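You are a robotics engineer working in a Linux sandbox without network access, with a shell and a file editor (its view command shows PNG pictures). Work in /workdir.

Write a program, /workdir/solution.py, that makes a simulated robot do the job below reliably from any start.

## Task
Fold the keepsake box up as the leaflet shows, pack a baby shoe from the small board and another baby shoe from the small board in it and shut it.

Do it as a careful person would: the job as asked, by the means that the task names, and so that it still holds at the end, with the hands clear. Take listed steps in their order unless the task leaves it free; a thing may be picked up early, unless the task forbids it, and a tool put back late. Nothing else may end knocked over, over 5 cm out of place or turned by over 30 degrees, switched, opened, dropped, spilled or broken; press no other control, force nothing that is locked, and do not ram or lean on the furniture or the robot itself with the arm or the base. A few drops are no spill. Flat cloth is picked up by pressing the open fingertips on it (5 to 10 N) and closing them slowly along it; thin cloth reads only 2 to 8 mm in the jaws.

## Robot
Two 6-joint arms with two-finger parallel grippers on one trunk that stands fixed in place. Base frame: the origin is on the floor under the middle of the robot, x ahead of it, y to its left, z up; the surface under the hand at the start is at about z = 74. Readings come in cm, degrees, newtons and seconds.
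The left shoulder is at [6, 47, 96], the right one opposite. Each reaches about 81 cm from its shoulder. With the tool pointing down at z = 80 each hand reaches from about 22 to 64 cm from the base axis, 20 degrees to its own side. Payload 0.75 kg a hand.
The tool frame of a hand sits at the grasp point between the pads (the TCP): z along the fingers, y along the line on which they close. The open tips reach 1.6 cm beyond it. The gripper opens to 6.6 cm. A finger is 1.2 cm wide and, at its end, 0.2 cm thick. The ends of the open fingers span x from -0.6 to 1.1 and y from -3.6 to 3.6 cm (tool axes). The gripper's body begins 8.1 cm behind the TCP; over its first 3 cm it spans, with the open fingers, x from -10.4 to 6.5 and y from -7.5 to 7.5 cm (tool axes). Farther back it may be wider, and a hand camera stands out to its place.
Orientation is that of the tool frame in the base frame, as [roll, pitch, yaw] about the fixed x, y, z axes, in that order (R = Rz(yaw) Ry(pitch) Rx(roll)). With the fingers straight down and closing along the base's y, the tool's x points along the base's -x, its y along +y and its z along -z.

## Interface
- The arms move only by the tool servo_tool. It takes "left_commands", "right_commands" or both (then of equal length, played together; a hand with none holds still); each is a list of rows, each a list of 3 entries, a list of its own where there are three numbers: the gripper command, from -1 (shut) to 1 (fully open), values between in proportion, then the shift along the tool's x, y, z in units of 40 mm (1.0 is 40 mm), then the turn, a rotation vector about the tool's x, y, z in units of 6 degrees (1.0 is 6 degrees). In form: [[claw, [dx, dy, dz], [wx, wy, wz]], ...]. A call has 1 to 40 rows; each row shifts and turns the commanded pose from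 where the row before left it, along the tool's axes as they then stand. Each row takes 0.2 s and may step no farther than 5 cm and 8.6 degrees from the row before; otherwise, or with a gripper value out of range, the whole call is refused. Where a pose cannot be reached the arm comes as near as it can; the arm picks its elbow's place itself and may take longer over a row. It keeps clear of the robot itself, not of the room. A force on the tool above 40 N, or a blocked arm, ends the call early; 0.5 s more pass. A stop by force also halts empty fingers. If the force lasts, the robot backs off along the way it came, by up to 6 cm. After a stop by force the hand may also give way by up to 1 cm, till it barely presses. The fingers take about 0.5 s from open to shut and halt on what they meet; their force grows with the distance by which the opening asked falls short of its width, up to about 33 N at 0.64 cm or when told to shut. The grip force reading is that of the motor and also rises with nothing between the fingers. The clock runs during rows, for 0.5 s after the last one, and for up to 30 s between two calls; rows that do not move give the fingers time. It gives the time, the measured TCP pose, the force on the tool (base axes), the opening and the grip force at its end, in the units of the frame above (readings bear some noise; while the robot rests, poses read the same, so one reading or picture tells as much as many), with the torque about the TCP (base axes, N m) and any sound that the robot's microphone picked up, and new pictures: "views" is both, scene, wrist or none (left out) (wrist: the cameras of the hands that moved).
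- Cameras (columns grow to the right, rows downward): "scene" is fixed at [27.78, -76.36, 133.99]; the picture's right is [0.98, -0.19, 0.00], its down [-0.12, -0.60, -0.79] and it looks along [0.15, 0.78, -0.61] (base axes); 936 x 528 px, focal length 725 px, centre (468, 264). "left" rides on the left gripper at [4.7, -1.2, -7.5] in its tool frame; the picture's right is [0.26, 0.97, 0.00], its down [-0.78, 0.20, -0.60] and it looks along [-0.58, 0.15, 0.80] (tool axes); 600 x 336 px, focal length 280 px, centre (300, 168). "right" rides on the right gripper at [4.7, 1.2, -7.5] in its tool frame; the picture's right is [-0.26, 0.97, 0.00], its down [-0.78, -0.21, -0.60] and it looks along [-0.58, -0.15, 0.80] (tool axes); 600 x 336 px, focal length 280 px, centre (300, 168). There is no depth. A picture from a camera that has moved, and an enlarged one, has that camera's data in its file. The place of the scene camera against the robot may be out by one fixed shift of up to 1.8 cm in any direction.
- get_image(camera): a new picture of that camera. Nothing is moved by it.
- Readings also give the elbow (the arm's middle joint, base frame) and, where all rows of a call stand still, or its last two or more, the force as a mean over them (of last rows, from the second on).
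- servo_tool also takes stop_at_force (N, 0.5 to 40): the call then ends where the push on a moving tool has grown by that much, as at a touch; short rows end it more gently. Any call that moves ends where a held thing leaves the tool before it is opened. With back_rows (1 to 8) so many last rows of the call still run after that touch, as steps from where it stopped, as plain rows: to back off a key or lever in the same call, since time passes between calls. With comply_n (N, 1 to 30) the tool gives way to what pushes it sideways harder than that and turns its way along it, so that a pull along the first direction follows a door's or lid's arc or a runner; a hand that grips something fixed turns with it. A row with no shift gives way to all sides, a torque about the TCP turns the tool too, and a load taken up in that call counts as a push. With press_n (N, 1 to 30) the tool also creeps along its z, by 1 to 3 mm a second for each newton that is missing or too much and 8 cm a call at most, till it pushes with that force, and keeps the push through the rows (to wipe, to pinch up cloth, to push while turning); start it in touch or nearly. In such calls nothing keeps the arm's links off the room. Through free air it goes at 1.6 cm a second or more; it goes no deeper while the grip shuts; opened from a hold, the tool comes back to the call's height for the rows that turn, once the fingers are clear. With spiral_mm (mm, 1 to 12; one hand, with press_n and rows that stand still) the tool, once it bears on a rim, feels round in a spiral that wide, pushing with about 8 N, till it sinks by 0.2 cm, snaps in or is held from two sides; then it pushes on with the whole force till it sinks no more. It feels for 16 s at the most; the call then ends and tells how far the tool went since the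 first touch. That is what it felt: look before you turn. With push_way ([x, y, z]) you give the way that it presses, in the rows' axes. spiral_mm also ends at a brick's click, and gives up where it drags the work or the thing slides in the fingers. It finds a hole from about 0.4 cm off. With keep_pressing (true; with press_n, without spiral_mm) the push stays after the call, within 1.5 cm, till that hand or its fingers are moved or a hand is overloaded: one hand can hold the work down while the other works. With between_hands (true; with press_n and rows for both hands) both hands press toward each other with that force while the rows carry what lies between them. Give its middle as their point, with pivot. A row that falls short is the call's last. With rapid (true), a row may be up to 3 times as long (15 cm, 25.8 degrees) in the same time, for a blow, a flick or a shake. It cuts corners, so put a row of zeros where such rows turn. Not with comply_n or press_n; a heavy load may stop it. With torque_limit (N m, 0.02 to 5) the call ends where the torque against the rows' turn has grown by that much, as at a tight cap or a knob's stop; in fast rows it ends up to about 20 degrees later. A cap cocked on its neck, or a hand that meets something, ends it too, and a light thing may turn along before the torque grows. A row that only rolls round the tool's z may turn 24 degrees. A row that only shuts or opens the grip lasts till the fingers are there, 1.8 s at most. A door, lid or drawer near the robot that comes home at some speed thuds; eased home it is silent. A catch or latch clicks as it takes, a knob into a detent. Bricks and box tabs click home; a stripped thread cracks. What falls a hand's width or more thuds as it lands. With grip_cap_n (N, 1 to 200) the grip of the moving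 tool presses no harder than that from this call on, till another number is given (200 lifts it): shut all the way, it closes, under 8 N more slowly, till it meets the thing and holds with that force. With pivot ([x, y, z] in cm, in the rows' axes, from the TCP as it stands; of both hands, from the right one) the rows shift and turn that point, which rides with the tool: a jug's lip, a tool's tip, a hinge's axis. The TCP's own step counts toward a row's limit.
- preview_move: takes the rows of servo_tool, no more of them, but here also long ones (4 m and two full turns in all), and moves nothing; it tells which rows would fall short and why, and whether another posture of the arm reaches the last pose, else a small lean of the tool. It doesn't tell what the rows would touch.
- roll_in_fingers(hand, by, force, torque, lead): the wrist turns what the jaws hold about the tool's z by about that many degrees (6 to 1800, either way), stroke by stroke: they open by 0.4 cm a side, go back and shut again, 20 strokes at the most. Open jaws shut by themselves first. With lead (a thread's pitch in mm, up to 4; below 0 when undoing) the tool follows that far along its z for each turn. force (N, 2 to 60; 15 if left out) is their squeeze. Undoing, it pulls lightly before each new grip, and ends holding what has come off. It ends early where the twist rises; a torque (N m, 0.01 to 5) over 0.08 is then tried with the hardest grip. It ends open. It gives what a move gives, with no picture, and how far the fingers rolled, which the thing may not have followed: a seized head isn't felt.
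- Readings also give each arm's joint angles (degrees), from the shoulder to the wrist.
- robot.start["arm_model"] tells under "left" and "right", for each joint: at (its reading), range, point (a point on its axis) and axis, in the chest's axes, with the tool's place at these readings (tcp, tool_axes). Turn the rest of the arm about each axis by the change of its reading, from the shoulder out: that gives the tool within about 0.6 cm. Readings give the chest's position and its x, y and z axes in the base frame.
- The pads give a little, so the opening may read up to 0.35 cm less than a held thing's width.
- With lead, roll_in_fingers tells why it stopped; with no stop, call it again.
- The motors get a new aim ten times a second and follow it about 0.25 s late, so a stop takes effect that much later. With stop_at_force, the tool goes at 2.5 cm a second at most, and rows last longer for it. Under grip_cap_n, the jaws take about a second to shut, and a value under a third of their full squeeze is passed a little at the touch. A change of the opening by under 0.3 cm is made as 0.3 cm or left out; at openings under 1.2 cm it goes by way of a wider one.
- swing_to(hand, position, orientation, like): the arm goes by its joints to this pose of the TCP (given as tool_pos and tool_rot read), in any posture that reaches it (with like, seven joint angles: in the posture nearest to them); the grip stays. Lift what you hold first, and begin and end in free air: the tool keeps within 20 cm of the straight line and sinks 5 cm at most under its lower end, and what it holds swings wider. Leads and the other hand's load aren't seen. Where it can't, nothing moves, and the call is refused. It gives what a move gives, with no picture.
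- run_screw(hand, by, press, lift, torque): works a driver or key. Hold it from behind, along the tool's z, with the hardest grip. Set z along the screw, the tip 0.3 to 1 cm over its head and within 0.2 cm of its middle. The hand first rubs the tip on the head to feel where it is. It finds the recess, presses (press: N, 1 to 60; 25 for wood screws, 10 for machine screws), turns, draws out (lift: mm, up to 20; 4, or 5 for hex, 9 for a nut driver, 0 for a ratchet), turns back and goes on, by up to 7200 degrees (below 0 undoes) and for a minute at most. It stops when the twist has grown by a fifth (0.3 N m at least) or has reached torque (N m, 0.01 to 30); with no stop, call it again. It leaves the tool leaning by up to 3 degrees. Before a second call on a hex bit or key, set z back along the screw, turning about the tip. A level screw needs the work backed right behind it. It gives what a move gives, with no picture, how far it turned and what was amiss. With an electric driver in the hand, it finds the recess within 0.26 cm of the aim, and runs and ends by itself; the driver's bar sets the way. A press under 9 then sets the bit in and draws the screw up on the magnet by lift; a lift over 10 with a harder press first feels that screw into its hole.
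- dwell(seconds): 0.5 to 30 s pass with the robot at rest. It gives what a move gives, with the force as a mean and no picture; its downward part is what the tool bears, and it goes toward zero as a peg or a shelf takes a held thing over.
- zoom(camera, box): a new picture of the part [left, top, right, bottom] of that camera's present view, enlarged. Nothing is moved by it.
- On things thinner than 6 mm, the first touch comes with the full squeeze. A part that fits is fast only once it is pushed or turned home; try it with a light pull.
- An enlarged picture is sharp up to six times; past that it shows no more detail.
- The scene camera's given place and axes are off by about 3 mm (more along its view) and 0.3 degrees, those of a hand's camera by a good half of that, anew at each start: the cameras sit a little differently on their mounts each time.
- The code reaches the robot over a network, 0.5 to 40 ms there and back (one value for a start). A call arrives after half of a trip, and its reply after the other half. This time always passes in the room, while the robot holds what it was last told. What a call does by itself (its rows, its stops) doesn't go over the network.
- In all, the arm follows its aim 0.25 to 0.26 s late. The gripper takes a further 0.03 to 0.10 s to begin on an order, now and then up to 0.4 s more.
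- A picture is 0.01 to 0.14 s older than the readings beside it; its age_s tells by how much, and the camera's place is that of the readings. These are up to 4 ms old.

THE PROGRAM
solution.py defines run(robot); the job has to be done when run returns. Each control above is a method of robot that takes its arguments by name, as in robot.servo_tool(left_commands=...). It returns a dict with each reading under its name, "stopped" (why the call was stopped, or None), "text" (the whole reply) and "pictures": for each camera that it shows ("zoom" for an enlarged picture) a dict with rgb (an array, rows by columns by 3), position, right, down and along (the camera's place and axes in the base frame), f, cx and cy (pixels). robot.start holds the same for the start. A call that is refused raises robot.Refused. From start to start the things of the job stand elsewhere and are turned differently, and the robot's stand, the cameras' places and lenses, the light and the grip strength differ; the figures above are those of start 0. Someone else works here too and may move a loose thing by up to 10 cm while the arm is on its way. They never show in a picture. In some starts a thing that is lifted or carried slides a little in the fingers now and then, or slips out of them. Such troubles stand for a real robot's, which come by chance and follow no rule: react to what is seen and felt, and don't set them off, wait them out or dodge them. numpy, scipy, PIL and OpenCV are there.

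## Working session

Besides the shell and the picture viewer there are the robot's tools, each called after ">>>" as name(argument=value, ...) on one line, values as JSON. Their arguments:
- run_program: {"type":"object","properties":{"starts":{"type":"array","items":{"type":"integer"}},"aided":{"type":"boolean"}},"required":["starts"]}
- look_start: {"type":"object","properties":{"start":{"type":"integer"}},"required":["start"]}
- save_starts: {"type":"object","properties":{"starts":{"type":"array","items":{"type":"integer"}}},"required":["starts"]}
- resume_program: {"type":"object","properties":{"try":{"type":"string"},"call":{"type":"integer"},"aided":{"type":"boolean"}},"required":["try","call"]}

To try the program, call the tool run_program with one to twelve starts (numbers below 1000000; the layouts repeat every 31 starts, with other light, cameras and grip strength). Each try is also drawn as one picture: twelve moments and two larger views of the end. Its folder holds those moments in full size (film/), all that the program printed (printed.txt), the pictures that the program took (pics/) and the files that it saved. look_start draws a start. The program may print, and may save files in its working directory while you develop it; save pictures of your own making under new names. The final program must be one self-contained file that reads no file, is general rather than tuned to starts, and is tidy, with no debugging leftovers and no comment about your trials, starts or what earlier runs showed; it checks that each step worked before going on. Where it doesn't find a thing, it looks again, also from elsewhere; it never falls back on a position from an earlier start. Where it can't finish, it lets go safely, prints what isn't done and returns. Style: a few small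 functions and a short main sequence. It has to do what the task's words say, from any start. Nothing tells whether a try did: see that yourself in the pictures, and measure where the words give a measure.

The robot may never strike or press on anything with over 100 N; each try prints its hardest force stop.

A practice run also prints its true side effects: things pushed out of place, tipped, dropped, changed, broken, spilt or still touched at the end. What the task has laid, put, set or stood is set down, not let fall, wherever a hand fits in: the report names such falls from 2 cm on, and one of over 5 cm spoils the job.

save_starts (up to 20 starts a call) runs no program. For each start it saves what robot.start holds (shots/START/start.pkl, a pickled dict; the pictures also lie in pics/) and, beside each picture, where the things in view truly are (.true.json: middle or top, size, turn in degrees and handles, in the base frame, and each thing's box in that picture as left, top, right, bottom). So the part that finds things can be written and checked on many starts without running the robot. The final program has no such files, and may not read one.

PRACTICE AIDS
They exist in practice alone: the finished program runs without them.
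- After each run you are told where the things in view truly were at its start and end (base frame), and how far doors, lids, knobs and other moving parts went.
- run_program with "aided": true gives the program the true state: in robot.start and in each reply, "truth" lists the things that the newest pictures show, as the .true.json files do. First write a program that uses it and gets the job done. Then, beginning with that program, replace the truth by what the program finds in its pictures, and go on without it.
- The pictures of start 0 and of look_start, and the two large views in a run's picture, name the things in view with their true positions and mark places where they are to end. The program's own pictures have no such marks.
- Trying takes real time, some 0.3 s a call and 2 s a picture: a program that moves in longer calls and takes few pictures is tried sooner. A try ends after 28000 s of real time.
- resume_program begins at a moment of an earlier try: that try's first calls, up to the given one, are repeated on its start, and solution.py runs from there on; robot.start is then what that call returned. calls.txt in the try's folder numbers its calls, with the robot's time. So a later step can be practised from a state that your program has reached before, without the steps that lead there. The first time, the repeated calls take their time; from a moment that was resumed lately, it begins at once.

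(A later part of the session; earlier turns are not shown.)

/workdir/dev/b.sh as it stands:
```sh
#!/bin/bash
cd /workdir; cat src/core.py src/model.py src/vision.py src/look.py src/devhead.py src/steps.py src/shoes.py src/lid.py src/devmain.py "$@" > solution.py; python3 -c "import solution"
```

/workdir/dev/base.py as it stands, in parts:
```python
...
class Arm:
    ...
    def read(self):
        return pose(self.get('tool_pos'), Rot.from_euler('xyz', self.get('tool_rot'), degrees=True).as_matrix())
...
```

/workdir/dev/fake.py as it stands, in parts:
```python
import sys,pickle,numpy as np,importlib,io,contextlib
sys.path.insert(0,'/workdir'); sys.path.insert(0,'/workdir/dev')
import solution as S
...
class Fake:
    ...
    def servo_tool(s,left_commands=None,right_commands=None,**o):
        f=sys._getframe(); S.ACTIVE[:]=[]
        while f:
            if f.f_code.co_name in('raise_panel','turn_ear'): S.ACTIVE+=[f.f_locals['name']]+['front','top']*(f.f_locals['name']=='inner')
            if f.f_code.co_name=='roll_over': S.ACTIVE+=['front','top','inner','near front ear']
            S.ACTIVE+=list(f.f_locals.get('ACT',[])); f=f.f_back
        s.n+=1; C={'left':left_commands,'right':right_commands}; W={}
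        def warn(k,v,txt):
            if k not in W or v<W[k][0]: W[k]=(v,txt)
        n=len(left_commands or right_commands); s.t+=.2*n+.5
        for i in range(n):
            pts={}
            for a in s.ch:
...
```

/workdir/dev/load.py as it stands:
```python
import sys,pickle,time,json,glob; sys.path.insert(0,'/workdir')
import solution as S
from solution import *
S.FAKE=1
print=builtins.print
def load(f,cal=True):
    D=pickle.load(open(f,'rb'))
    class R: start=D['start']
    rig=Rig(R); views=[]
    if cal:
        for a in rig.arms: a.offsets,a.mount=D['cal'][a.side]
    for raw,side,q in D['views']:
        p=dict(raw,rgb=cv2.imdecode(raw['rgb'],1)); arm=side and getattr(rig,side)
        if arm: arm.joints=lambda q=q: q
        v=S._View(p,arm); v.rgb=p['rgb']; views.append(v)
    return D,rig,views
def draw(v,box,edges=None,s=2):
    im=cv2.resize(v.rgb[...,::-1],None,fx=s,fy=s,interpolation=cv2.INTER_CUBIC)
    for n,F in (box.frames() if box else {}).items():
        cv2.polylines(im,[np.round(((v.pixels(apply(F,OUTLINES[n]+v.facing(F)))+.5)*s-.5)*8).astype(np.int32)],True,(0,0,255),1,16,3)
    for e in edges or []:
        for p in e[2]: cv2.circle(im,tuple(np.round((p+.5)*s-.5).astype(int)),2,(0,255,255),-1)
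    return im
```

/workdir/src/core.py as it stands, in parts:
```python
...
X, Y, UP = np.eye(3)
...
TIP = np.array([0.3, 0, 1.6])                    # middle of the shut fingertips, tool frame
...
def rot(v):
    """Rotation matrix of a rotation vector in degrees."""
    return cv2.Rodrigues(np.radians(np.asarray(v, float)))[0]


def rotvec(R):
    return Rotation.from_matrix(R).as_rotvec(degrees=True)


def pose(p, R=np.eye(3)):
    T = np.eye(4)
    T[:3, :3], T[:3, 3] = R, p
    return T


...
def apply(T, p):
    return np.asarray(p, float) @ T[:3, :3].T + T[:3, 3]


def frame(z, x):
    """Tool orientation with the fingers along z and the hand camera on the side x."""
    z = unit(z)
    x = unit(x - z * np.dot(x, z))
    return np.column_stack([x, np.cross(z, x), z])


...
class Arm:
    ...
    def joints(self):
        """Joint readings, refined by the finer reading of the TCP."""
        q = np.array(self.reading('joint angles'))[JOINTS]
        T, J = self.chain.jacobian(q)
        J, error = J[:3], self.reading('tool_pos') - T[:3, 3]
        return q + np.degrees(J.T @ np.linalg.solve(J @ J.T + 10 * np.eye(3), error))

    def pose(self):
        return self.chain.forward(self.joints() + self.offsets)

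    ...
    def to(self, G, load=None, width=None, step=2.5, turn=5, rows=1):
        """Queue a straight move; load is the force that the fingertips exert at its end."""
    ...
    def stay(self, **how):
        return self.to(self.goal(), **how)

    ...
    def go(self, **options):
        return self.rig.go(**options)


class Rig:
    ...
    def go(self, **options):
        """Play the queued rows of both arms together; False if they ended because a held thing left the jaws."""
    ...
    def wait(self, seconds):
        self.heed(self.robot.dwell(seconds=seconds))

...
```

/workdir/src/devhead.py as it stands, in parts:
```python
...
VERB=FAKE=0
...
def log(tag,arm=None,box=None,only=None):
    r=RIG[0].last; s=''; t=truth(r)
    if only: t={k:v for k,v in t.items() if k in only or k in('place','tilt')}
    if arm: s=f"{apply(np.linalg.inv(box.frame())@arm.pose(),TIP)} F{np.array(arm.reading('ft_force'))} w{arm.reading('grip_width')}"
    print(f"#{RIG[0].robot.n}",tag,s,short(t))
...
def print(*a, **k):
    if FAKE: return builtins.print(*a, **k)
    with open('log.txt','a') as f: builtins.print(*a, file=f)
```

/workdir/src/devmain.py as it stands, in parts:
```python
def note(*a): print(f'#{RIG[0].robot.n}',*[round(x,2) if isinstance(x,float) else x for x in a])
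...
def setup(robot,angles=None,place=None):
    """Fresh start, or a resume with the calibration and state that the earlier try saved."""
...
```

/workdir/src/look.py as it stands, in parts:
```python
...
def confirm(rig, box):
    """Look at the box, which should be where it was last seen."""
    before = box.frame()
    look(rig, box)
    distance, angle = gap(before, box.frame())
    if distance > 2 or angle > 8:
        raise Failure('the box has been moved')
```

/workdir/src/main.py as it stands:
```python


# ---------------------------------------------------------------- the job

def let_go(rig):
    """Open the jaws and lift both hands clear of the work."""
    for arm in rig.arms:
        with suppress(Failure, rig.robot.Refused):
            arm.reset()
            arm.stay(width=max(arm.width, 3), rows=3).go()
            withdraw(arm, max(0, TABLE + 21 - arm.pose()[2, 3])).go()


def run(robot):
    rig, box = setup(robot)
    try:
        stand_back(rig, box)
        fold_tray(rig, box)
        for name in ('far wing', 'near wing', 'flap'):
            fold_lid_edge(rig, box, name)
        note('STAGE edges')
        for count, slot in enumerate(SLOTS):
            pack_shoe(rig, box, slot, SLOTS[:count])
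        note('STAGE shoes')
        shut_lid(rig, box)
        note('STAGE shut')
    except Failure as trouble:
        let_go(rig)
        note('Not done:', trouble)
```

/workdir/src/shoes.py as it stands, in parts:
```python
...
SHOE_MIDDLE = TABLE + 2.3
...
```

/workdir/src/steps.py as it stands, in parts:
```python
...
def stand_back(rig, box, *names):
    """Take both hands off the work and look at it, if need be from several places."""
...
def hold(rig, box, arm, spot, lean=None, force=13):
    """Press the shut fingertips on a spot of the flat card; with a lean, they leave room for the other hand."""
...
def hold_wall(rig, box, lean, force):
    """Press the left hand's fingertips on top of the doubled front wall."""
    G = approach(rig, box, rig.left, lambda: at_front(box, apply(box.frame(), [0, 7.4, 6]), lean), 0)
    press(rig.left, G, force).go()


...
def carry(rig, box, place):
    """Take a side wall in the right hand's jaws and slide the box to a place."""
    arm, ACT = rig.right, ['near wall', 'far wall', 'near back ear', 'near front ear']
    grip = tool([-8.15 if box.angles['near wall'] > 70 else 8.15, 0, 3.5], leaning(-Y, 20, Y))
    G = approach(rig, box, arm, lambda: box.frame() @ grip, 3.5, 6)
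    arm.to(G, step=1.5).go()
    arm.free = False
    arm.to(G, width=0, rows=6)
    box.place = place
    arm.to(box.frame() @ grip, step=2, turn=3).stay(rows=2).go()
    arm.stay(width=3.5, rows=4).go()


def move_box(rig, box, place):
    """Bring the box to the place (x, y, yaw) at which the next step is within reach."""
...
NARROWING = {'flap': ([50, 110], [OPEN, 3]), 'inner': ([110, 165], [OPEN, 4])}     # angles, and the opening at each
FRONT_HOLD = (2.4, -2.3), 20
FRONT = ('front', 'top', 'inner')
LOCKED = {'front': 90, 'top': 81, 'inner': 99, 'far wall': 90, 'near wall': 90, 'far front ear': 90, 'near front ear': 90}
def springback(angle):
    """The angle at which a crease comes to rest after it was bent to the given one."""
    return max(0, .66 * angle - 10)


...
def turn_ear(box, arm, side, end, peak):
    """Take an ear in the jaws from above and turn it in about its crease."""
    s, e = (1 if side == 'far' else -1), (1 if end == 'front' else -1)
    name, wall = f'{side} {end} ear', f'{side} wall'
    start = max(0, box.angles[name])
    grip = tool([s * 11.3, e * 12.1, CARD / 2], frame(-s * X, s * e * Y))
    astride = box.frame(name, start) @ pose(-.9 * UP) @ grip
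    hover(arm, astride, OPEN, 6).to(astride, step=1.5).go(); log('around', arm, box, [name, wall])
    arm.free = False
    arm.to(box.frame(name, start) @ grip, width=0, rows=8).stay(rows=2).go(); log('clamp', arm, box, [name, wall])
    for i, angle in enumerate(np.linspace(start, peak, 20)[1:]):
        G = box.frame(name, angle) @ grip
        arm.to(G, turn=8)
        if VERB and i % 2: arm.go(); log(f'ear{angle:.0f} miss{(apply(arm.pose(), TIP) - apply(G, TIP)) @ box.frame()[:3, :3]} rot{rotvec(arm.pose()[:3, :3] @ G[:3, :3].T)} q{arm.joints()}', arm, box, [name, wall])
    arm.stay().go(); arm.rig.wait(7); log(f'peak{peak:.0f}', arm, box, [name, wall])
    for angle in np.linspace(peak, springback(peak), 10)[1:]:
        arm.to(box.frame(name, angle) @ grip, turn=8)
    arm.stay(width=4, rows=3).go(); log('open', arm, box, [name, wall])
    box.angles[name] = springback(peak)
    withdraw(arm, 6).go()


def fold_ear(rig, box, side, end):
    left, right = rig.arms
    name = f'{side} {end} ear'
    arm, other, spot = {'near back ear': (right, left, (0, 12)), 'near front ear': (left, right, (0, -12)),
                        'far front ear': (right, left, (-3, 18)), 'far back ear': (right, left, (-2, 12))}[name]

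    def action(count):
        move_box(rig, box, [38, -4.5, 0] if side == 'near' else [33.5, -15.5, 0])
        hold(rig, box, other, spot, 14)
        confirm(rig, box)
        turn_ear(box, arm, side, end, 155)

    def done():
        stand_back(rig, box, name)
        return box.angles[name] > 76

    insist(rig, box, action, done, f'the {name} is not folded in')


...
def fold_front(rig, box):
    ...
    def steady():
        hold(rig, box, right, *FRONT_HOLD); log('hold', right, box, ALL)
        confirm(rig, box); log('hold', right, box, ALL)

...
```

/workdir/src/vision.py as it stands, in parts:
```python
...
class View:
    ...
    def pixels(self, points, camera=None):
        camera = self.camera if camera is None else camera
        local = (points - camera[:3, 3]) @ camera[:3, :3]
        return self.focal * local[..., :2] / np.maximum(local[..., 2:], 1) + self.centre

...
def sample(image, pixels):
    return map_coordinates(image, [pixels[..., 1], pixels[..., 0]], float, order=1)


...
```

```bash
cd /workdir; grep -vE "roll\[[0-8]" runs/073_start9/log.txt | sed -E 's/ q\[[^]]*\]//; s/ moved \[[^]]*\]//' | cut -c1-200
```

```text
#243 look approach [22, 126] [ 33.4 -15.4   0.3] err [-0.3 -0.5 -0.7]
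#246 look action [123] [ 33.3 -15.4   0.4] err [-0.5 -0.5 -0.6]
#247 around [ 8.9 11.7  2.2] F[0.3 0.8 0.7] w6.56 ffe=-31 fw=89 [33.8, -14.9, 1.0]
#248 clamp [ 8.5 11.8  3.3] F[ 4.9  4.7 -2.2] w0.18 tilt=1 fw=88 [33.8, -14.9, 1.0]
#249 ear16 miss[ 0.4 -0.3  0.1] rot[-0.1 -0.2 -0.9] [ 7.5 11.6  3.5] F[ 4.5  4.4 -2.3] w0.18 tilt=1 ffe=16 fw=87 [33.8, -14.9, 1.0]
#250 ear33 miss[ 0.5 -0.3  0.3] rot[ 0.  -0.3 -0.8] [ 6.5 11.1  3.6] F[ 4.3  2.7 -1.6] w0.18 tilt=1 ffe=33 fw=87 [33.6, -15.0, 0.0]
#251 ear49 miss[ 0.6 -0.3  0.3] rot[-0.1 -0.2 -0.6] [ 5.6 10.3  3.7] F[ 4.8  4.7 -2.5] w0.18 tilt=2 ffe=50 fw=86 [33.4, -15.0, 0.0]
#252 ear65 miss[ 0.5 -0.3  0.3] rot[-0.1 -0.3 -0.9] [4.8 9.3 3.7] F[ 3.7  5.8 -2. ] w0.18 tilt=2 ffe=66 fw=86 [33.2, -15.1, -1.0]
#253 ear82 miss[ 0.4 -0.2  0.3] rot[ 0.  -0.2 -0.7] [4.4 8.2 3.7] F[ 4.7  3.8 -2.3] w0.18 tilt=2 ffe=83 fw=86 [33.0, -15.1, -1.0]
#254 ear98 miss[ 0.2 -0.2  0.3] rot[ 0.1 -0.3 -0.6] [4.2 7.  3.7] F[ 4.2  4.6 -2.8] w0.18 tilt=2 ffe=101 fw=86 [32.7, -15.1, -2.0]
#255 ear114 miss[ 0.1 -0.   0.2] rot[ 0.2 -0.3 -1. ] [4.4 6.  3.7] F[ 2.8  3.4 -2. ] w0.18 tilt=1 ffe=117 fw=86 [32.6, -15.2, -3.0]
#256 ear131 miss[-0.   0.1  0.2] rot[-0.1 -0.3 -0.6] [5.  5.1 3.6] F[ 1.3  3.3 -1.8] w0.18 tilt=1 ffe=134 fw=86 [32.5, -15.2, -3.0]
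#257 ear147 miss[-0.2  0.3  0.3] rot[ 0.3 -0.1 -1.3] [5.7 4.5 3.7] F[-1.9  0.5  0.4] w0.22 tilt=2 ffe=146 fw=84 [32.6, -15.2, -2.0]
#259 peak155 [6.2 4.5 3.7] F[-0.7  2.5 -1. ] w0.38 tilt=2 ffe=149 fw=81 [32.9, -15.1, -2.0]
#260 open [3.9 7.7 3.6] F[-2.  -3.3  0.6] w4.04 ffe=88 fw=85 [32.5, -15.2, -3.0]
#266 look stand_back [122, 106] [ 32.2 -15.7  -3.5] err [-0.3 -0.5 -0.5] far front ear:92>88(88)
#270 look approach [112, 13] [ 32.2 -15.7  -3.5] err [-0.3 -0.5 -0.5]
#277 look stand_back [119, 106] [ 33.3 -15.3  -0.2] err [-0.3 -0.5 -0.2]
#281 look approach [18, 100] [ 33.3 -15.3  -0.1] err [-0.3 -0.5 -0.1]
#284 look action [99] [ 33.2 -15.3   0. ] err [-0.4 -0.5  0. ]
#285 around [  9.5 -12.1   3.2] F[-0.1  0.3  0.5] w6.58 fbe=-31 fw=85 [33.6, -14.8, 0.0]
#286 clamp [  8.6 -12.1   3.4] F[ 3.   0.4 -0.2] w0.18 fw=85 [33.6, -14.8, 0.0]
#288 peak155 [ 6.4 -3.5  3.5] F[-3.1  0.8  2.1] w0.18 fbe=153 fw=84 [33.4, -14.9, 0.0]
#289 open [ 4.3 -7.7  3.7] F[ 2.5  1.6 -1.1] w4.0 fbe=91 fw=84 [33.5, -14.9, 0.0]
#295 look stand_back [148, 115] [ 33.2 -15.4  -0.7] err [-0.3 -0.6 -0.7] far back ear:92>92(91)
#299 look approach [108, 51] [ 33.  -15.4  -0.8] err [-0.5 -0.6 -0.8]
#306 look stand_back [123, 112] [34.9 -8.7 -0. ] err [-0.2 -0.5 -1. ]
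#310 look approach [105, 26] [34.9 -8.7 -0.1] err [-0.2 -0.5 -1.1]
#311 hold [ 2.4 -2.2  0.6] F[-1.8 -1.7 20.1] w0.0 fbe=88 fw=84 nbe=91 nw=90 ffe=88 nfe=89 [35.2, -8.2, 1.0]
#313 look steady [104] [35.  -8.8 -0.1] err [-0.2 -0.6 -1.1]
#313 hold [ 2.3 -2.2  0.6] F[-0.8 -0.9 21. ] w0.0 fbe=88 fw=84 nbe=91 nw=90 ffe=88 nfe=89 [35.2, -8.2, 1.0]
#314 down [ 1.6 17.3  0.5] F[-2.1  2.  11. ] w6.6  [35.2, -8.1, 1.0]
#315 push [ 1.8 16.6  0.5] F[-0.2  8.7 10.6] w6.6  [35.2, -8.2, 1.0]
#357 peak178 lead-0.18 miss0.19 [-3.2  1.9  7.3] F[ 1.  -3.4  4.1] w4.06 inner=12 top=82 front=84 [35.3, -8.4, 1.0]
#358 hold [ 2.4 -2.4  0.6] F[-0.6 -2.3 21.2] w0.0 fbe=88 fw=88 nbe=91 nw=90 ffe=88 inner=1 nfe=89 front=50 top=40 [35.3, -8.4, 1.0]
#363 look stand_back [102, 114] [35.  -8.9  0.1] err [-0.3 -0.5 -0.9] front:46>49(50) top:44>41(40)
#367 look approach [97, 23] [35.  -9.2  0. ] err [-0.3 -0.8 -1. ]
#368 hold [ 2.7 -2.1  0.6] F[ 2.2  4.2 15.6] w0.0 fbe=88 fw=88 nbe=91 nw=90 ffe=88 front=50 nfe=89 top=40 inner=1 [35.4, -8.3, 1.0]
#370 look steady [80] [35.2 -9.3 -0.2] err [-0.2 -1.  -1.2]
#370 hold [ 2.5 -1.9  0.6] F[ 2.7  3.9 16. ] w0.0 fbe=88 fw=88 nbe=91 nw=90 ffe=88 front=50 nfe=89 top=40 inner=1 [35.4, -8.3, 1.0]
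#371 over [-4.  16.1  7.6] F[ 0.4 -0.5  1.4] w6.58 fbe=88 inner=1 fw=88 top=40 nbe=91 front=50 nfe=89 nw=90 ffe=88 [35.4, -8.3, 1.0]
#379 roll[90.  88.  10.  18.6  1. ] lead[ 0.3 -0.2  0.8] [-4.   6.1  4.4] F[-3.3  9.   4.8] w5.42 nfe=90 inner=10 top=93 front=90 fbe=88 fw=90 nw=90 nbe=91 ffe=90 [35.3, -8.4, 1.0]
#380 roll[90.  90.3 20.  18.7  1. ] lead[ 0.3 -0.3  0.7] [-4.   6.1  4.1] F[-4.6 10.8  6.5] w5.22 nfe=90 inner=13 top=97 front=90 fbe=88 fw=90 nw=90 nbe=91 ffe=90 [35.3, -8.4, 1.0]
#381 roll[90.  92.7 30.  18.7  1. ] lead[ 0.2 -0.4  0.5] [-3.8  6.2  3.4] F[-2.7  9.5  9.4] w4.92 nfe=90 inner=22 top=98 front=90 fbe=88 fw=90 nw=90 nbe=91 ffe=90 [35.3, -8.4, 1.0]
#382 roll[90.  95.  40.  18.8  1. ] lead[ 0.  -0.5  0.6] [-3.7  6.5  2.3] F[-1.9  8.1  7.7] w4.24 nfe=90 inner=39 front=90 top=98 fbe=88 fw=90 nw=90 nbe=91 ffe=90 [35.4, -8.5, 1.0]
STOP 383 stopped in row 1 (left hand): the held thing left the tool; the commanded pose is now the measured one
#383 roll[90.  95.7 46.7 18.9  1. ] lead[0. 0. 0.] [-3.7  6.5  1.9] F[ 0.2 -2.   1.1] w4.0 nfe=90 inner=45 front=90 top=97 fbe=88 fw=90 nw=90 nbe=91 ffe=90 [35.4, -8.6, 1.0]
STOP 384 stopped in row 2 (left hand): the held thing left the tool; the commanded pose is now the measured one
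#384 roll[90.  96.3 53.3 19.1  1. ] lead[0. 0. 0.] [-3.8  7.   1.1] F[-0.6  0.3  3.9] w3.42 nfe=90 inner=57 front=90 top=98 fbe=88 fw=90 nw=90 nbe=91 ffe=90 [35.4, -8.6, 1.0]
#385 roll[90.  97.  60.  19.2  1. ] lead[-0.  -0.1  0.3] [-3.9  7.   0.7] F[-1.   0.4  3.3] w3.04 nfe=90 inner=61 front=90 fbe=88 top=97 fw=90 nw=90 nbe=91 ffe=90 [35.4, -8.5, 1.0]
#386 pinch [-3.7  8.2  0.8] F[ 2.1 -6.6 -3. ] w0.84 nfe=90 front=90 inner=110 fbe=88 top=70 fw=90 nbe=91 nw=90 ffe=90 [35.6, -8.4, 0.0]
#387 light [-3.7  8.2  0.8] F[-2.1  5.6  0.6] w0.84 nfe=90 front=90 inner=110 fbe=88 top=70 fw=90 nbe=91 nw=90 ffe=90 [35.6, -8.4, 1.0]
#388 down [-3.8  8.2  0.7] F[0.2 1.1 9.1] w0.84 nfe=90 front=90 inner=110 fbe=88 top=70 fw=90 nbe=91 nw=90 ffe=90 [35.5, -8.4, 1.0]
#389 down [-3.8  8.2  0.7] F[ 1.1 -1.1 14.6] w0.84 nfe=90 front=90 inner=109 fbe=88 top=71 fw=90 nbe=91 nw=90 ffe=90 [35.5, -8.4, 1.0]
#390 down [-3.8  8.2  0.7] F[ 2.8  0.2 15.6] w0.84 nfe=90 front=90 inner=108 fbe=88 top=72 fw=90 nbe=91 nw=90 ffe=90 [35.5, -8.4, 1.0]
#391 down [-3.8  8.2  0.7] F[ 2.6 -2.5 18.4] w0.84 nfe=90 front=90 inner=107 fbe=88 top=73 fw=90 nbe=91 nw=90 ffe=90 [35.5, -8.4, 1.0]
#392 open [-3.9  7.8  1.1] F[-0.1  0.2 -1.7] w4.0 nfe=90 inner=103 front=90 top=76 fbe=88 fw=90 nw=90 nbe=91 ffe=90 [35.5, -8.5, 1.0]
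#393 hold [ 2.6 -2.1  0.7] F[ 0.1  0.6 -0.6] w0.0 fbe=88 top=76 nfe=90 fw=90 inner=103 front=90 nbe=91 nw=90 ffe=90 [35.5, -8.5, 1.0]
#398 look stand_back [126, 144] [35.3 -9.1  0.3] err [-0.2 -0.6 -0.7] front:60>89(90) top:70>62(76) inner:30>55(103)
#402 look approach [37, 121] [35.3 -9.   0.4] err [-0.2 -0.5 -0.6]
SOUND 403 heard: click, click
#403 seat [-0.   7.3  6.4] F[ 1.   0.3 16.1] w0.0 top=81 inner=98 front=90 nfe=90 ffe=90 nw=90 fw=90 nbe=91 fbe=88 [35.5, -8.5, 1.0]
#408 look stand_back [122, 130] [35.2 -8.9  0.5] err [-0.3 -0.4 -0.5]
#408 end  top=81 nfe=90 front=90 inner=98 ffe=90 nbe=91 nw=90 [35.5, -8.5, 1.0]
```

```bash
cd /workdir; sed -n 60,110p dev/fake.py | cut -c1-220
```

```text
                    if m>.1: warn(a+'miss',-m,f'{a} miss {m:.1f}')
                    if abs(q[4])<7: warn(a+'pitch',abs(q[4]),f'{a} pitch {q[4]:.0f}')
                    ph=phantom(s.ch[a],q)
                    if ph>33.5: warn(a+'ph',-ph,f'{a} phantom {ph:.0f} q{q.round(0)} at {s.T[a][:3,3].round(0)}')
                    if abs(q[5])>168: warn(a+'roll',-abs(q[5]),f'{a} roll {q[5]:.0f}')
                    d=np.linalg.norm(s.T[a][:3,3]-20*s.T[a][:3,2]-s.ch[a].points[1])
                ar=[x for x in S.RIG[0].arms if x.side==a][0]
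                T=s.ch[a].forward(s.q[a]-(ar.bend+S.LAG*ar.way)*1) if ar.load.any() else s.T[a]
                P,N=hand(s.w[a],a); P=S.apply(T,P); pts[a]=(P,N)
                if C[a]:
                    k=(P[:,0]<19)&(P[:,2]<84)
                    if k.any(): warn(a+'stand',P[k,0].min(),f'{a} {N[k][0]} near stand x={P[k,0].min():.1f} z={P[k,2].min():.1f}')
                    lf=51+(P[:,2]-74)*.5-P[:,0]; k=(lf<-2.1)&(abs(P[:,1])<20)
                    if k.any(): warn(a+'leaf',lf[k].min(),f'{a} {N[k][0]} leaflet {lf[k].min():.1f}')
                    body=np.array(['finger' not in x for x in N])
                    if P[body,2].min()<75.5: warn(a+'table',P[body,2].min(),f'{a} body z {P[body,2].min():.1f}')
                    k=(P[:,1]>17)&(P[:,2]<79)
                    if k.any(): warn(a+'shoe',P[k,2].min(),f'{a} {N[k][0]} in shoe zone y={P[k,1].max():.1f} z={P[k,2].min():.1f}')
            box=S.RIG[1]
            for a in s.ch:
                if not C[a]: continue
                P,N=pts[a]
                for nm in box.angles:
                    F=box.frame(nm)
                    if abs(F[2,2])>.97 and F[2,3]<74.5: continue
                    if nm in S.ACTIVE: continue
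                    L=S.apply(np.linalg.inv(F),P); o=np.array(S.PANELS[nm][3]); lo,hi=np.r_[o.min(0),0],np.r_[o.max(0),.3]
                    d=np.linalg.norm(np.maximum(0,np.maximum(lo-L,L-hi)),axis=1)
                    for j in np.nonzero(d<.55)[0]: d[j]=np.hypot(max(0,abs(L[j,2]-.15)-.15),max(0,-S.cv2.pointPolygonTest(o.astype(np.float32),(float(L[j,0]),float(L[j,1])),True)))
                    k=d.argmin()
                    if d[k]<.55: warn(a+nm,d[k],f'{a} {N[k]} {d[k]:.1f} from {nm}')
            d,j=cKDTree(pts['left'][0]).query(pts['right'][0],distance_upper_bound=3); k=d.argmin()
            if d[k]<1.6: warn('hands',d[k],f"hands {d[k]:.1f} L.{pts['left'][1][j[k]]} R.{pts['right'][1][k]} row{i}/{n}")
        if W:
            f=sys._getframe(); st=[]
            while f:
                if f.f_code.co_filename.endswith('solution.py') and f.f_code.co_name not in('f','go','run','insist','action','follow','fold_tray','done'): st.append(f'{f.f_code.co_name}:{f.f_lineno}')
                f=f.f_back
            print('!!',s.n,'<'.join(st),'; '.join(v[1] for v in W.values()),file=sys.stderr)
        return s.reply()
if __name__=='__main__':
    f=Fake(int(sys.argv[1]) if len(sys.argv)>1 else 0)
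    with contextlib.redirect_stdout(io.StringIO()) as o:
        try: S.run(f)
        except S.Failure as e:
            import traceback; print('FAIL',e,[f'{x.name}:{x.lineno}' for x in traceback.extract_tb(e.__traceback__)][2:],file=sys.stderr)
    print('calls',f.n,'time',f.t, o.getvalue().strip().split('\n')[-1][:200])
```

```bash
cd /workdir; cat > tmp/f.py <<'EOF'
import sys; sys.path.insert(0,'/workdir/dev')
import re,fake
src=open('/workdir/dev/fake.py').read().replace("d[k]<.55","d[k]<1.5").replace("d<.55","d<1.5").replace("d[k]<1.6","d[k]<2.9").split("if __name__")[0]
G={}; exec(src,G); S=G['S']
import io,contextlib,numpy as np
for H in [((2.4,-2.3),20),((1.2,-1.8),20),((2.4,-1.3),20),((0.5,-2.3),20),((2.4,-2.3),14),((1,-1.3),20)]:
    S.FRONT_HOLD=H; f=G['Fake'](9); e=io.StringIO()
    with contextlib.redirect_stdout(io.StringIO()), contextlib.redirect_stderr(e):
        rig,box=S.setup(f,{'far wall':88,'near wall':90,**{n:90 for n in S.EARS}},[35,-8.5,0])
        S.fold_front(rig,box)
    t=e.getvalue()
    print(H)
    for key in ('raise_panel','roll_over','hold:'):
        L=[l for l in t.split('\n') if key in l]
        hs=sorted(re.findall(r'hands ([\d.]+ \S+ \S+)',' '.join(L))); es=sorted(re.findall(r'right \S+ ([\d.]+ from \w+ back ear)',' '.join(L)))
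        print('   ',key,hs[:1],es[:1],[x for x in es if 'near' in x][:1],sorted(re.findall(r'right phantom \d+',' '.join(L)))[-1:])
EOF
python3 tmp/f.py
```

```text
((2.4, -2.3), 20)
    raise_panel ['2.0 L.finger-1 R.rail'] [] [] []
    roll_over ['2.8 L.rail R.rail'] [] [] []
    hold: [] ['0.5 from far back ear'] [] []
((1.2, -1.8), 20)
    raise_panel ['1.4 L.finger-1 R.finger-1'] [] [] []
    roll_over ['2.3 L.rail R.rail'] [] [] []
    hold: [] ['0.9 from far back ear'] ['1.4 from near back ear'] []
((2.4, -1.3), 20)
    raise_panel ['1.0 L.finger-1 R.rail'] [] [] []
    roll_over ['1.9 L.rail R.rail'] [] [] []
    hold: [] ['1.4 from far back ear'] [] []
((0.5, -2.3), 20)
    raise_panel ['1.3 L.finger-1 R.finger-1'] [] [] []
    roll_over ['2.6 L.finger-1 R.cam'] [] [] []
    hold: [] ['0.7 from far back ear'] ['0.8 from near back ear'] []
((2.4, -2.3), 14)
    raise_panel ['0.9 L.finger-1 R.rail'] [] [] []
    roll_over ['1.8 L.rail R.rail'] [] [] []
    hold: [] ['1.2 from far back ear'] [] []
((1, -1.3), 20)
    raise_panel ['1.0 L.finger-1 R.rail'] [] [] []
    roll_over ['1.8 L.rail R.rail'] [] [] []
    hold: [] ['1.4 from far back ear'] [] []
```

```bash
cd /workdir; python3 - <<'EOF'
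s=open('/workdir/src/steps.py').read()
s=s.replace("FRONT_HOLD = (2.4, -2.3), 20\n","").replace("*FRONT_HOLD)","(2.4, -1.8), 20)")
s=s.replace("""    for i, angle in enumerate(np.linspace(start, peak, 20)[1:]):
        G = box.frame(name, angle) @ grip
        arm.to(G, turn=8)
        if VERB and i % 2: arm.go(); log(f'ear{angle:.0f} miss{(apply(arm.pose(), TIP) - apply(G, TIP)) @ box.frame()[:3, :3]} rot{rotvec(arm.pose()[:3, :3] @ G[:3, :3].T)} q{arm.joints()}', arm, box, [name, wall])
    arm.stay().go(); arm.rig.wait(7); log(f'peak{peak:.0f}', arm, box, [name, wall])
    for angle in np.linspace(peak, springback(peak), 10)[1:]:
        arm.to(box.frame(name, angle) @ grip, turn=8)
    arm.stay(width=4, rows=3).go(); log('open', arm, box, [name, wall])
    box.angles[name] = springback(peak)
""","""    box.angles[wall] = 90 if wall in box.locked else 92.5
    for angle in np.linspace(start, peak, 20)[1:]:
        arm.to(box.frame(name, angle) @ grip, turn=8)
    arm.go(); arm.rig.wait(7); log(f'peak{peak:.0f}', arm, box, [name, wall])
    for angle in np.linspace(peak, springback(peak), 10)[1:]:
        arm.to(box.frame(name, angle) @ grip, turn=8)
    arm.stay(width=4, rows=3).go(); log('open', arm, box, [name, wall])
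    box.angles.update({name: springback(peak), wall: 90})
""")
s=s.replace("""    arm, other, spot = {'near back ear': (right, left, (0, 12)), 'near front ear': (left, right, (0, -12)),
                        'far front ear': (right, left, (-3, 18)), 'far back ear': (right, left, (-2, 12))}[name]

    def action(count):
        move_box(rig, box, [38, -4.5, 0] if side == 'near' else [33.5, -15.5, 0])
        hold(rig, box, other, spot, 14)
        confirm(rig, box)
        turn_ear(box, arm, side, end, 155)
""","""    arm, other, spot = {'near back ear': (right, left, (0, 12)), 'near front ear': (left, right, (0, -12)),
                        'far front ear': (right, left, (-3, 18)), 'far back ear': (right, left, (-2, 12))}[name]

    def action(count):
        move_box(rig, box, [38, -4.5, 0] if side == 'near' else [33, -16.3, 0])
        if 'front' in box.locked:
            hold_wall(rig, box, 30, 12)
        else:
            hold(rig, box, other, spot, 20)
        confirm(rig, box)
        turn_ear(box, arm, side, end, 154)
""")
open('/workdir/src/steps.py','w').write(s)
s=open('/workdir/src/main.py').read()
s=s.replace("""        note('STAGE edges')
""","""        note('STAGE edges')
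        mend_back_ears(rig, box)
""")
open('/workdir/src/main.py','w').write(s)
s=open('/workdir/src/steps.py').read()
s+='''

def mend_back_ears(rig, box):
    """Fold a back ear in again if it has opened so far that it would jam the back wall."""
    stand_back(rig, box, 'far back ear', 'near back ear')
    for side in ('far', 'near'):
        if box.angles[f'{side} back ear'] < 84:
            fold_ear(rig, box, side, 'back')
'''
open('/workdir/src/steps.py','w').write(s)
EOF
dev/b.sh src/main.py; python3 dev/fake.py 9 2>&1 | grep -E "^!!|TROUBLE" | head -14 | cut -c1-200; cat tmp/sh.py; ls runs/*/shoe*.pkl | wc -l
```

```text
!! 125 turn_ear:948<fold_ear:975 right finger1 0.0 from near wall
!! 126 turn_ear:951<fold_ear:975 right finger1 0.5 from near wall
!! 134 turn_ear:948<fold_ear:975 left finger-1 0.0 from near wall
!! 135 turn_ear:951<fold_ear:975 left finger-1 0.3 from near wall
!! 146 turn_ear:942<fold_ear:975 right phantom 34 q[ 50.  49.  55.  -1.  76. 140.] at [42. -4. 84.]
!! 148 turn_ear:948<fold_ear:975 hands 0.7 L.cam R.cam row13/38; right finger-1 0.0 from far wall
!! 149 turn_ear:951<fold_ear:975 hands 1.3 L.cam R.rail row8/12
!! 150 turn_ear:953<fold_ear:975 hands 1.3 L.cam R.rail row0/6
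!! 157 turn_ear:948<fold_ear:975 right finger1 0.0 from far wall
!! 213 raise_panel:911<curl:1029<fold_front:1051 hands 1.5 L.finger-1 R.rail row17/24
!! 233 roll_over:1006<latch:1037<fold_front:1052 left finger-1 0.1 from near wall
!! 234 roll_over:1009<latch:1037<fold_front:1052 left finger-1 0.5 from near wall
!! 239 roll_over:1014<latch:1037<fold_front:1052 left finger-1 0.0 from near wall
!! 244 hold_wall:757<seat:1044<fold_front:1056 left finger-1 0.1 from front; left finger1 0.0 from top; left finger1 0.3 from inner
sys_path=__import__('sys').path.insert(0,'/workdir/dev')
from load import *
ims=[]
for f in sys.argv[1:]:
    D,rig,views=load(f); v=views[0]; im=v.rgb[...,::-1].copy(); e=cv2.morphologyEx(v.pink.astype('u1'),cv2.MORPH_GRADIENT,np.ones((2,2),'u1'))>0; im[e]=(0,255,0); ims.append(im)
while len(ims)%3: ims.append(ims[0]*0)
cv2.imwrite('/workdir/tmp/a.png',np.vstack([np.hstack(ims[i:i+3]) for i in range(0,len(ims),3)]))
52
```

```bash
cd /workdir; sed -i "s/'far front ear': (right, left, (-3, 18))/'far front ear': (right, left, (-5, 18))/" src/steps.py; dev/b.sh src/main.py; python3 dev/fake.py 9 2>&1 | grep -E "^!!|TROUBLE" | head -9 | cut -c1-200; cat > tmp/s2.py <<'EOF'
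import sys; sys.path.insert(0,'/workdir/dev')
from load import *
x, y = np.meshgrid(np.arange(15, 70, .2), np.arange(-20, 55, .2), indexing='ij')
pts = np.stack([x, y, np.full(x.shape, SHOE_MIDDLE)], -1)
for f in sorted(glob.glob('/workdir/runs/*/shoe*.pkl')):
    D,rig,views=load(f); v=views[0]
    shift=np.r_[(D['got'][0]-np.array(D['truth']['place']))[:2],0]
    pink=(sample(v.pink,v.pixels(pts))>.5)&((pts - v.camera[:3, 3]) @ v.camera[:3, 2] > 2)
    P=pts[pink]; C=v.camera[:3,3]
    for sh in D['shoes']:
        m=np.array(sh[:3])+shift; a=rot(sh[3]*UP)@X
        a=a*np.sign(a@(m-C)); n=np.cross(UP,a)
        s,t=(P-m)@a,(P-m)@n
        k=(abs(s)<7.2)&(abs(t)<3.3)
        px=v.pixels(np.array([m-5.3*a,m+5.3*a])); inside=((px>0)&(px<[600,336])).all(1)
        if k.sum()>100: print(f[14:-4],f'cam s={(C-m)@a:.1f} t={(C-m)@n:.1f} h={C[2]-74:.1f} | near {s[k].min():.1f} far {s[k].max():.1f} lat {t[k].min():.1f} {t[k].max():.1f} mid {(t[k].min()+t[k].max())/2:.1f}',inside.astype(int),'z',sh[2])
EOF
python3 tmp/s2.py
```

```text
!! 125 turn_ear:948<fold_ear:975 right finger1 0.0 from near wall
!! 126 turn_ear:951<fold_ear:975 right finger1 0.5 from near wall
!! 134 turn_ear:948<fold_ear:975 left finger-1 0.0 from near wall
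!! 135 turn_ear:951<fold_ear:975 left finger-1 0.3 from near wall
!! 146 turn_ear:942<fold_ear:975 right phantom 34 q[ 50.  49.  55.  -1.  76. 140.] at [42. -4. 84.]
!! 148 turn_ear:948<fold_ear:975 right finger-1 0.0 from far wall
!! 157 turn_ear:948<fold_ear:975 right finger1 0.0 from far wall
!! 213 raise_panel:911<curl:1029<fold_front:1051 hands 1.5 L.finger-1 R.rail row17/24
!! 233 roll_over:1006<latch:1037<fold_front:1052 left finger-1 0.1 from near wall
060_start13/shoe0636 cam s=-9.2 t=4.0 h=29.0 | near -5.5 far 4.8 lat -2.0 2.4 mid 0.2 [1 1] z 76.2
060_start13/shoe0636 cam s=-22.8 t=5.5 h=29.0 | near -6.1 far 4.7 lat -1.8 2.5 mid 0.3 [1 1] z 76.2
060_start13/shoe0639 cam s=-11.7 t=-0.8 h=24.8 | near -5.6 far 4.7 lat -2.1 2.1 mid -0.0 [1 1] z 76.2
060_start13/shoe0639 cam s=-25.8 t=0.9 h=24.8 | near -6.5 far 4.6 lat -2.0 2.3 mid 0.1 [1 1] z 76.2
060_start13/shoe0642 cam s=-9.1 t=-0.7 h=18.1 | near -5.6 far 4.7 lat -2.0 2.1 mid 0.0 [1 1] z 76.2
060_start13/shoe0642 cam s=-23.1 t=0.9 h=18.1 | near -6.7 far 4.5 lat -1.8 2.2 mid 0.2 [1 1] z 76.2
060_start13/shoe0662 cam s=-11.4 t=-1.1 h=24.5 | near -5.4 far 4.5 lat -2.0 2.1 mid 0.0 [1 1] z 76.1
060_start13/shoe0662 cam s=-29.2 t=-18.4 h=24.5 | near -4.1 far 4.5 lat -3.1 1.7 mid -0.7 [1 1] z 76.2
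060_start13/shoe0665 cam s=-7.3 t=22.8 h=29.4 | near -2.2 far 4.8 lat -1.5 3.2 mid 0.8 [0 1] z 76.1
060_start13/shoe0665 cam s=-23.1 t=5.1 h=29.4 | near -6.1 far 4.8 lat -1.8 2.5 mid 0.4 [1 1] z 76.2
060_start13/shoe0668 cam s=-12.2 t=-0.1 h=24.6 | near -5.7 far 4.6 lat -1.9 2.3 mid 0.2 [1 1] z 76.2
060_start13/shoe0671 cam s=-9.1 t=-0.7 h=17.9 | near -5.6 far 4.6 lat -1.9 2.2 mid 0.1 [1 1] z 76.2
060_start13/shoe0691 cam s=-11.6 t=4.5 h=24.8 | near -5.4 far 4.7 lat -1.7 2.4 mid 0.4 [1 1] z 76.1
060_start13/shoe0691 cam s=-11.9 t=-0.3 h=24.8 | near -5.7 far 4.5 lat -3.3 2.0 mid -0.6 [1 1] z 76.1
068_start1/shoe0588 cam s=-21.6 t=-6.9 h=29.0 | near -5.9 far 7.2 lat -2.5 2.0 mid -0.3 [1 1] z 76.2
068_start1/shoe0588 cam s=-34.9 t=-9.1 h=29.0 | near -7.2 far 7.0 lat -2.3 1.9 mid -0.2 [1 1] z 76.2
068_start1/shoe0591 cam s=-7.3 t=-1.5 h=24.7 | near -5.5 far 6.1 lat -2.3 1.9 mid -0.2 [1 1] z 76.2
068_start1/shoe0591 cam s=-21.1 t=-2.5 h=24.7 | near -6.0 far 7.2 lat -2.3 1.9 mid -0.2 [1 1] z 76.2
068_start1/shoe0594 cam s=-7.7 t=-1.4 h=17.9 | near -5.5 far 6.9 lat -2.2 1.9 mid -0.2 [1 1] z 76.2
068_start1/shoe0594 cam s=-21.6 t=-2.5 h=17.9 | near -7.1 far 7.2 lat -2.2 1.8 mid -0.2 [1 1] z 76.2
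068_start1/shoe0597 cam s=-14.3 t=-1.7 h=17.4 | near -5.9 far 7.2 lat -2.2 1.8 mid -0.2 [1 1] z 76.2
068_start1/shoe0600 cam s=-9.7 t=-1.7 h=16.2 | near -4.5 far 7.1 lat -2.2 1.7 mid -0.2 [0 1] z 76.2
068_start1/shoe0620 cam s=-9.5 t=-1.4 h=24.6 | near -5.7 far 6.0 lat -2.1 2.0 mid -0.0 [1 1] z 76.1
068_start1/shoe0620 cam s=-17.1 t=-30.7 h=24.6 | near -0.7 far 6.4 lat -3.3 3.1 mid -0.1 [1 1] z 76.2
068_start1/shoe0623 cam s=-5.3 t=22.6 h=29.1 | near -0.5 far 5.7 lat -2.8 2.4 mid -0.2 [0 1] z 76.1
068_start1/shoe0623 cam s=-21.8 t=-6.8 h=29.1 | near -5.9 far 5.9 lat -2.6 1.9 mid -0.3 [1 1] z 76.2
068_start1/shoe0626 cam s=-10.5 t=-2.0 h=24.9 | near -5.6 far 6.2 lat -2.4 1.9 mid -0.2 [1 1] z 76.2
068_start1/shoe0629 cam s=-7.5 t=-1.6 h=17.9 | near -5.5 far 6.6 lat -2.3 1.8 mid -0.2 [1 1] z 76.2
068_start1/shoe0649 cam s=-9.4 t=4.0 h=24.8 | near -5.7 far 6.1 lat -1.9 3.3 mid 0.7 [1 1] z 76.1
068_start1/shoe0649 cam s=-10.4 t=-1.4 h=24.8 | near -5.7 far 6.3 lat -3.3 1.9 mid -0.7 [1 1] z 76.1
068_start2/shoe0614 cam s=-18.9 t=13.0 h=29.4 | near -5.9 far 7.1 lat -2.7 2.7 mid -0.0 [1 1] z 76.2
068_start2/shoe0614 cam s=-3.6 t=13.8 h=29.4 | near -5.4 far 6.0 lat -2.5 2.8 mid 0.1 [1 1] z 76.2
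068_start2/shoe0617 cam s=-25.1 t=-1.0 h=25.3 | near -7.2 far 7.2 lat -2.5 2.0 mid -0.3 [1 1] z 76.2
068_start2/shoe0617 cam s=-11.1 t=0.4 h=25.3 | near -5.6 far 6.8 lat -2.3 2.1 mid -0.1 [1 1] z 76.2
068_start2/shoe0620 cam s=-21.8 t=-2.5 h=18.0 | near -7.2 far 7.2 lat -2.6 1.7 mid -0.4 [1 1] z 76.2
068_start2/shoe0620 cam s=-7.9 t=-1.3 h=18.0 | near -5.6 far 7.0 lat -2.3 1.9 mid -0.2 [1 1] z 76.2
068_start2/shoe0623 cam s=-14.0 t=-1.9 h=18.1 | near -5.8 far 7.1 lat -2.5 1.7 mid -0.4 [1 1] z 76.2
068_start2/shoe0623 cam s=-0.1 t=-1.4 h=18.1 | near 1.0 far 6.0 lat -2.2 1.4 mid -0.4 [0 1] z 76.2
068_start2/shoe0626 cam s=-18.7 t=-2.5 h=18.4 | near -6.1 far 7.2 lat -2.6 1.7 mid -0.4 [1 1] z 76.2
068_start2/shoe0626 cam s=-4.9 t=-1.5 h=18.4 | near -4.0 far 6.6 lat -2.3 1.8 mid -0.3 [0 1] z 76.2
068_start2/shoe0629 cam s=-21.0 t=-2.6 h=18.2 | near -7.2 far 7.2 lat -2.6 1.7 mid -0.4 [1 1] z 76.2
068_start2/shoe0629 cam s=-7.1 t=-1.5 h=18.2 | near -5.4 far 6.9 lat -2.3 1.9 mid -0.2 [1 1] z 76.2
068_start2/shoe0632 cam s=-16.6 t=-2.2 h=25.3 | near -5.9 far 7.2 lat -2.6 1.9 mid -0.4 [1 1] z 76.2
068_start2/shoe0632 cam s=-2.8 t=-1.5 h=25.3 | near -1.0 far 6.1 lat -2.2 1.7 mid -0.3 [0 1] z 76.2
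068_start2/shoe0635 cam s=-19.9 t=-2.3 h=18.6 | near -6.2 far 7.2 lat -2.6 1.8 mid -0.4 [1 1] z 76.2
068_start2/shoe0635 cam s=-6.0 t=-1.3 h=18.6 | near -4.9 far 6.7 lat -2.3 1.8 mid -0.3 [0 1] z 76.2
068_start2/shoe0638 cam s=-21.3 t=-2.6 h=18.1 | near -7.2 far 7.2 lat -2.5 1.7 mid -0.4 [1 1] z 76.2
068_start2/shoe0638 cam s=-7.4 t=-1.4 h=18.1 | near -5.4 far 7.1 lat -2.3 1.9 mid -0.2 [1 1] z 76.2
068_start2/shoe0641 cam s=-13.5 t=-2.2 h=18.3 | near -5.8 far 7.2 lat -2.6 1.7 mid -0.4 [1 1] z 76.2
068_start2/shoe0641 cam s=-0.4 t=1.7 h=18.3 | near -5.9 far -1.4 lat -1.4 2.0 mid 0.3 [1 0] z 76.2
068_start2/shoe0644 cam s=-18.7 t=-2.0 h=18.0 | near -6.2 far 7.2 lat -2.5 1.7 mid -0.4 [1 1] z 76.2
068_start2/shoe0644 cam s=-4.8 t=-1.1 h=18.0 | near -3.6 far 6.6 lat -2.3 1.8 mid -0.3 [0 1] z 76.2
068_start2/shoe0647 cam s=-23.8 t=-3.0 h=25.1 | near -6.3 far 7.2 lat -2.6 1.9 mid -0.3 [1 1] z 76.2
068_start2/shoe0647 cam s=-10.0 t=-1.6 h=25.1 | near -5.6 far 6.6 lat -2.3 2.1 mid -0.1 [1 1] z 76.2
068_start2/shoe0650 cam s=-22.0 t=-2.6 h=18.5 | near -7.2 far 7.2 lat -2.6 1.8 mid -0.4 [1 1] z 76.2
068_start2/shoe0650 cam s=-8.2 t=-1.4 h=18.5 | near -5.5 far 7.0 lat -2.3 1.9 mid -0.2 [1 1] z 76.2
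068_start2/shoe0653 cam s=-13.6 t=-1.8 h=18.4 | near -5.8 far 7.2 lat -2.5 1.7 mid -0.4 [1 1] z 76.2
068_start2/shoe0653 cam s=-0.3 t=1.3 h=18.4 | near -5.9 far -1.5 lat -1.4 2.0 mid 0.3 [1 0] z 76.2
068_start2/shoe0656 cam s=-18.9 t=-2.0 h=17.9 | near -6.3 far 7.2 lat -2.6 1.7 mid -0.4 [1 1] z 76.2
068_start2/shoe0656 cam s=-5.0 t=-1.1 h=17.9 | near -3.8 far 6.6 lat -2.3 1.8 mid -0.3 [0 1] z 76.2
068_start2/shoe0659 cam s=-21.0 t=-2.7 h=18.1 | near -7.2 far 7.2 lat -2.6 1.7 mid -0.4 [1 1] z 76.2
068_start2/shoe0659 cam s=-7.1 t=-1.6 h=18.1 | near -5.5 far 6.9 lat -2.3 1.9 mid -0.2 [1 1] z 76.2
068_start2/shoe0662 cam s=-16.5 t=-2.4 h=25.5 | near -5.9 far 7.2 lat -2.6 1.8 mid -0.4 [1 1] z 76.2
068_start2/shoe0662 cam s=-2.6 t=-1.7 h=25.5 | near -1.0 far 5.9 lat -2.3 1.7 mid -0.3 [0 1] z 76.2
068_start2/shoe0665 cam s=-19.8 t=-2.3 h=18.1 | near -6.2 far 7.2 lat -2.6 1.8 mid -0.4 [1 1] z 76.2
068_start2/shoe0665 cam s=-5.9 t=-1.3 h=18.1 | near -4.7 far 6.8 lat -2.3 1.9 mid -0.2 [0 1] z 76.2
068_start2/shoe0685 cam s=-10.5 t=-1.6 h=25.0 | near -5.8 far 6.3 lat -2.1 2.0 mid -0.0 [1 1] z 76.1
068_start2/shoe0685 cam s=-41.9 t=3.5 h=25.0 | near -6.7 far 7.2 lat -2.2 1.7 mid -0.3 [1 1] z 76.2
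068_start2/shoe0688 cam s=-6.4 t=22.9 h=29.4 | near -1.4 far 5.9 lat -3.0 2.6 mid -0.2 [0 1] z 76.1
068_start2/shoe0688 cam s=-19.0 t=13.0 h=29.4 | near -6.0 far 7.0 lat -2.7 2.6 mid -0.0 [1 1] z 76.2
068_start2/shoe0691 cam s=-10.9 t=0.4 h=24.9 | near -5.6 far 6.8 lat -2.5 1.9 mid -0.3 [1 1] z 76.2
068_start2/shoe0694 cam s=-7.9 t=-1.4 h=18.5 | near -5.5 far 7.0 lat -2.5 1.7 mid -0.4 [1 1] z 76.2
068_start2/shoe0714 cam s=-10.7 t=4.2 h=25.1 | near -5.7 far 6.3 lat -2.1 2.3 mid 0.1 [1 1] z 76.1
068_start2/shoe0714 cam s=-10.6 t=-1.8 h=25.1 | near -5.6 far 6.4 lat -2.2 1.7 mid -0.2 [1 1] z 76.1
068_start3/shoe0563 cam s=-27.6 t=-9.8 h=28.9 | near -6.3 far 4.7 lat -2.5 2.0 mid -0.2 [1 1] z 76.2
068_start3/shoe0563 cam s=-14.4 t=-8.0 h=28.9 | near -5.7 far 6.2 lat -2.4 2.0 mid -0.2 [1 1] z 76.2
068_start3/shoe0566 cam s=-24.5 t=-3.5 h=24.8 | near -6.1 far 6.1 lat -2.2 2.1 mid -0.0 [1 1] z 76.2
068_start3/shoe0566 cam s=-10.7 t=-2.1 h=24.8 | near -5.5 far 6.1 lat -2.1 2.0 mid -0.1 [1 1] z 76.2
068_start3/shoe0569 cam s=-21.6 t=-2.6 h=17.6 | near -7.2 far 7.1 lat -2.1 2.0 mid -0.1 [1 1] z 76.2
068_start3/shoe0569 cam s=-7.7 t=-1.4 h=17.6 | near -5.5 far 7.0 lat -2.1 1.9 mid -0.1 [1 1] z 76.2
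068_start3/shoe0572 cam s=-13.5 t=-1.7 h=17.6 | near -5.9 far 7.1 lat -2.1 2.0 mid -0.0 [1 1] z 76.2
068_start3/shoe0575 cam s=-18.6 t=-2.0 h=17.9 | near -6.1 far 6.7 lat -2.1 2.0 mid -0.1 [1 1] z 76.2
068_start3/shoe0575 cam s=-4.6 t=-1.1 h=17.9 | near -3.4 far 6.4 lat -2.1 1.9 mid -0.1 [0 1] z 76.2
068_start3/shoe0578 cam s=-20.7 t=-2.5 h=17.7 | near -6.2 far 7.1 lat -2.1 2.0 mid -0.1 [1 1] z 76.2
068_start3/shoe0578 cam s=-6.8 t=-1.3 h=17.7 | near -5.5 far 6.6 lat -2.1 1.9 mid -0.1 [1 1] z 76.2
068_start3/shoe0598 cam s=-10.5 t=-1.6 h=24.4 | near -5.4 far 6.5 lat -2.0 1.9 mid -0.1 [1 1] z 76.1
068_start3/shoe0598 cam s=-24.2 t=-34.1 h=24.4 | near -3.2 far 7.0 lat -3.3 2.3 mid -0.5 [1 1] z 76.2
068_start3/shoe0601 cam s=-6.9 t=22.4 h=29.1 | near -1.1 far 5.8 lat -2.7 2.0 mid -0.3 [0 1] z 76.1
068_start3/shoe0601 cam s=-27.7 t=-10.0 h=29.1 | near -6.0 far 5.1 lat -2.5 2.0 mid -0.3 [1 1] z 76.2
068_start3/shoe0604 cam s=-11.3 t=-1.0 h=24.5 | near -5.5 far 6.5 lat -2.2 1.9 mid -0.1 [1 1] z 76.2
068_start3/shoe0607 cam s=-7.6 t=-1.4 h=17.8 | near -5.4 far 6.9 lat -2.2 2.0 mid -0.1 [1 1] z 76.2
068_start3/shoe0627 cam s=-10.6 t=3.9 h=24.4 | near -5.5 far 6.3 lat -1.8 2.3 mid 0.3 [1 1] z 76.1
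068_start3/shoe0627 cam s=-10.2 t=-1.8 h=24.4 | near -5.4 far 6.2 lat -2.1 1.9 mid -0.1 [1 1] z 76.1
```

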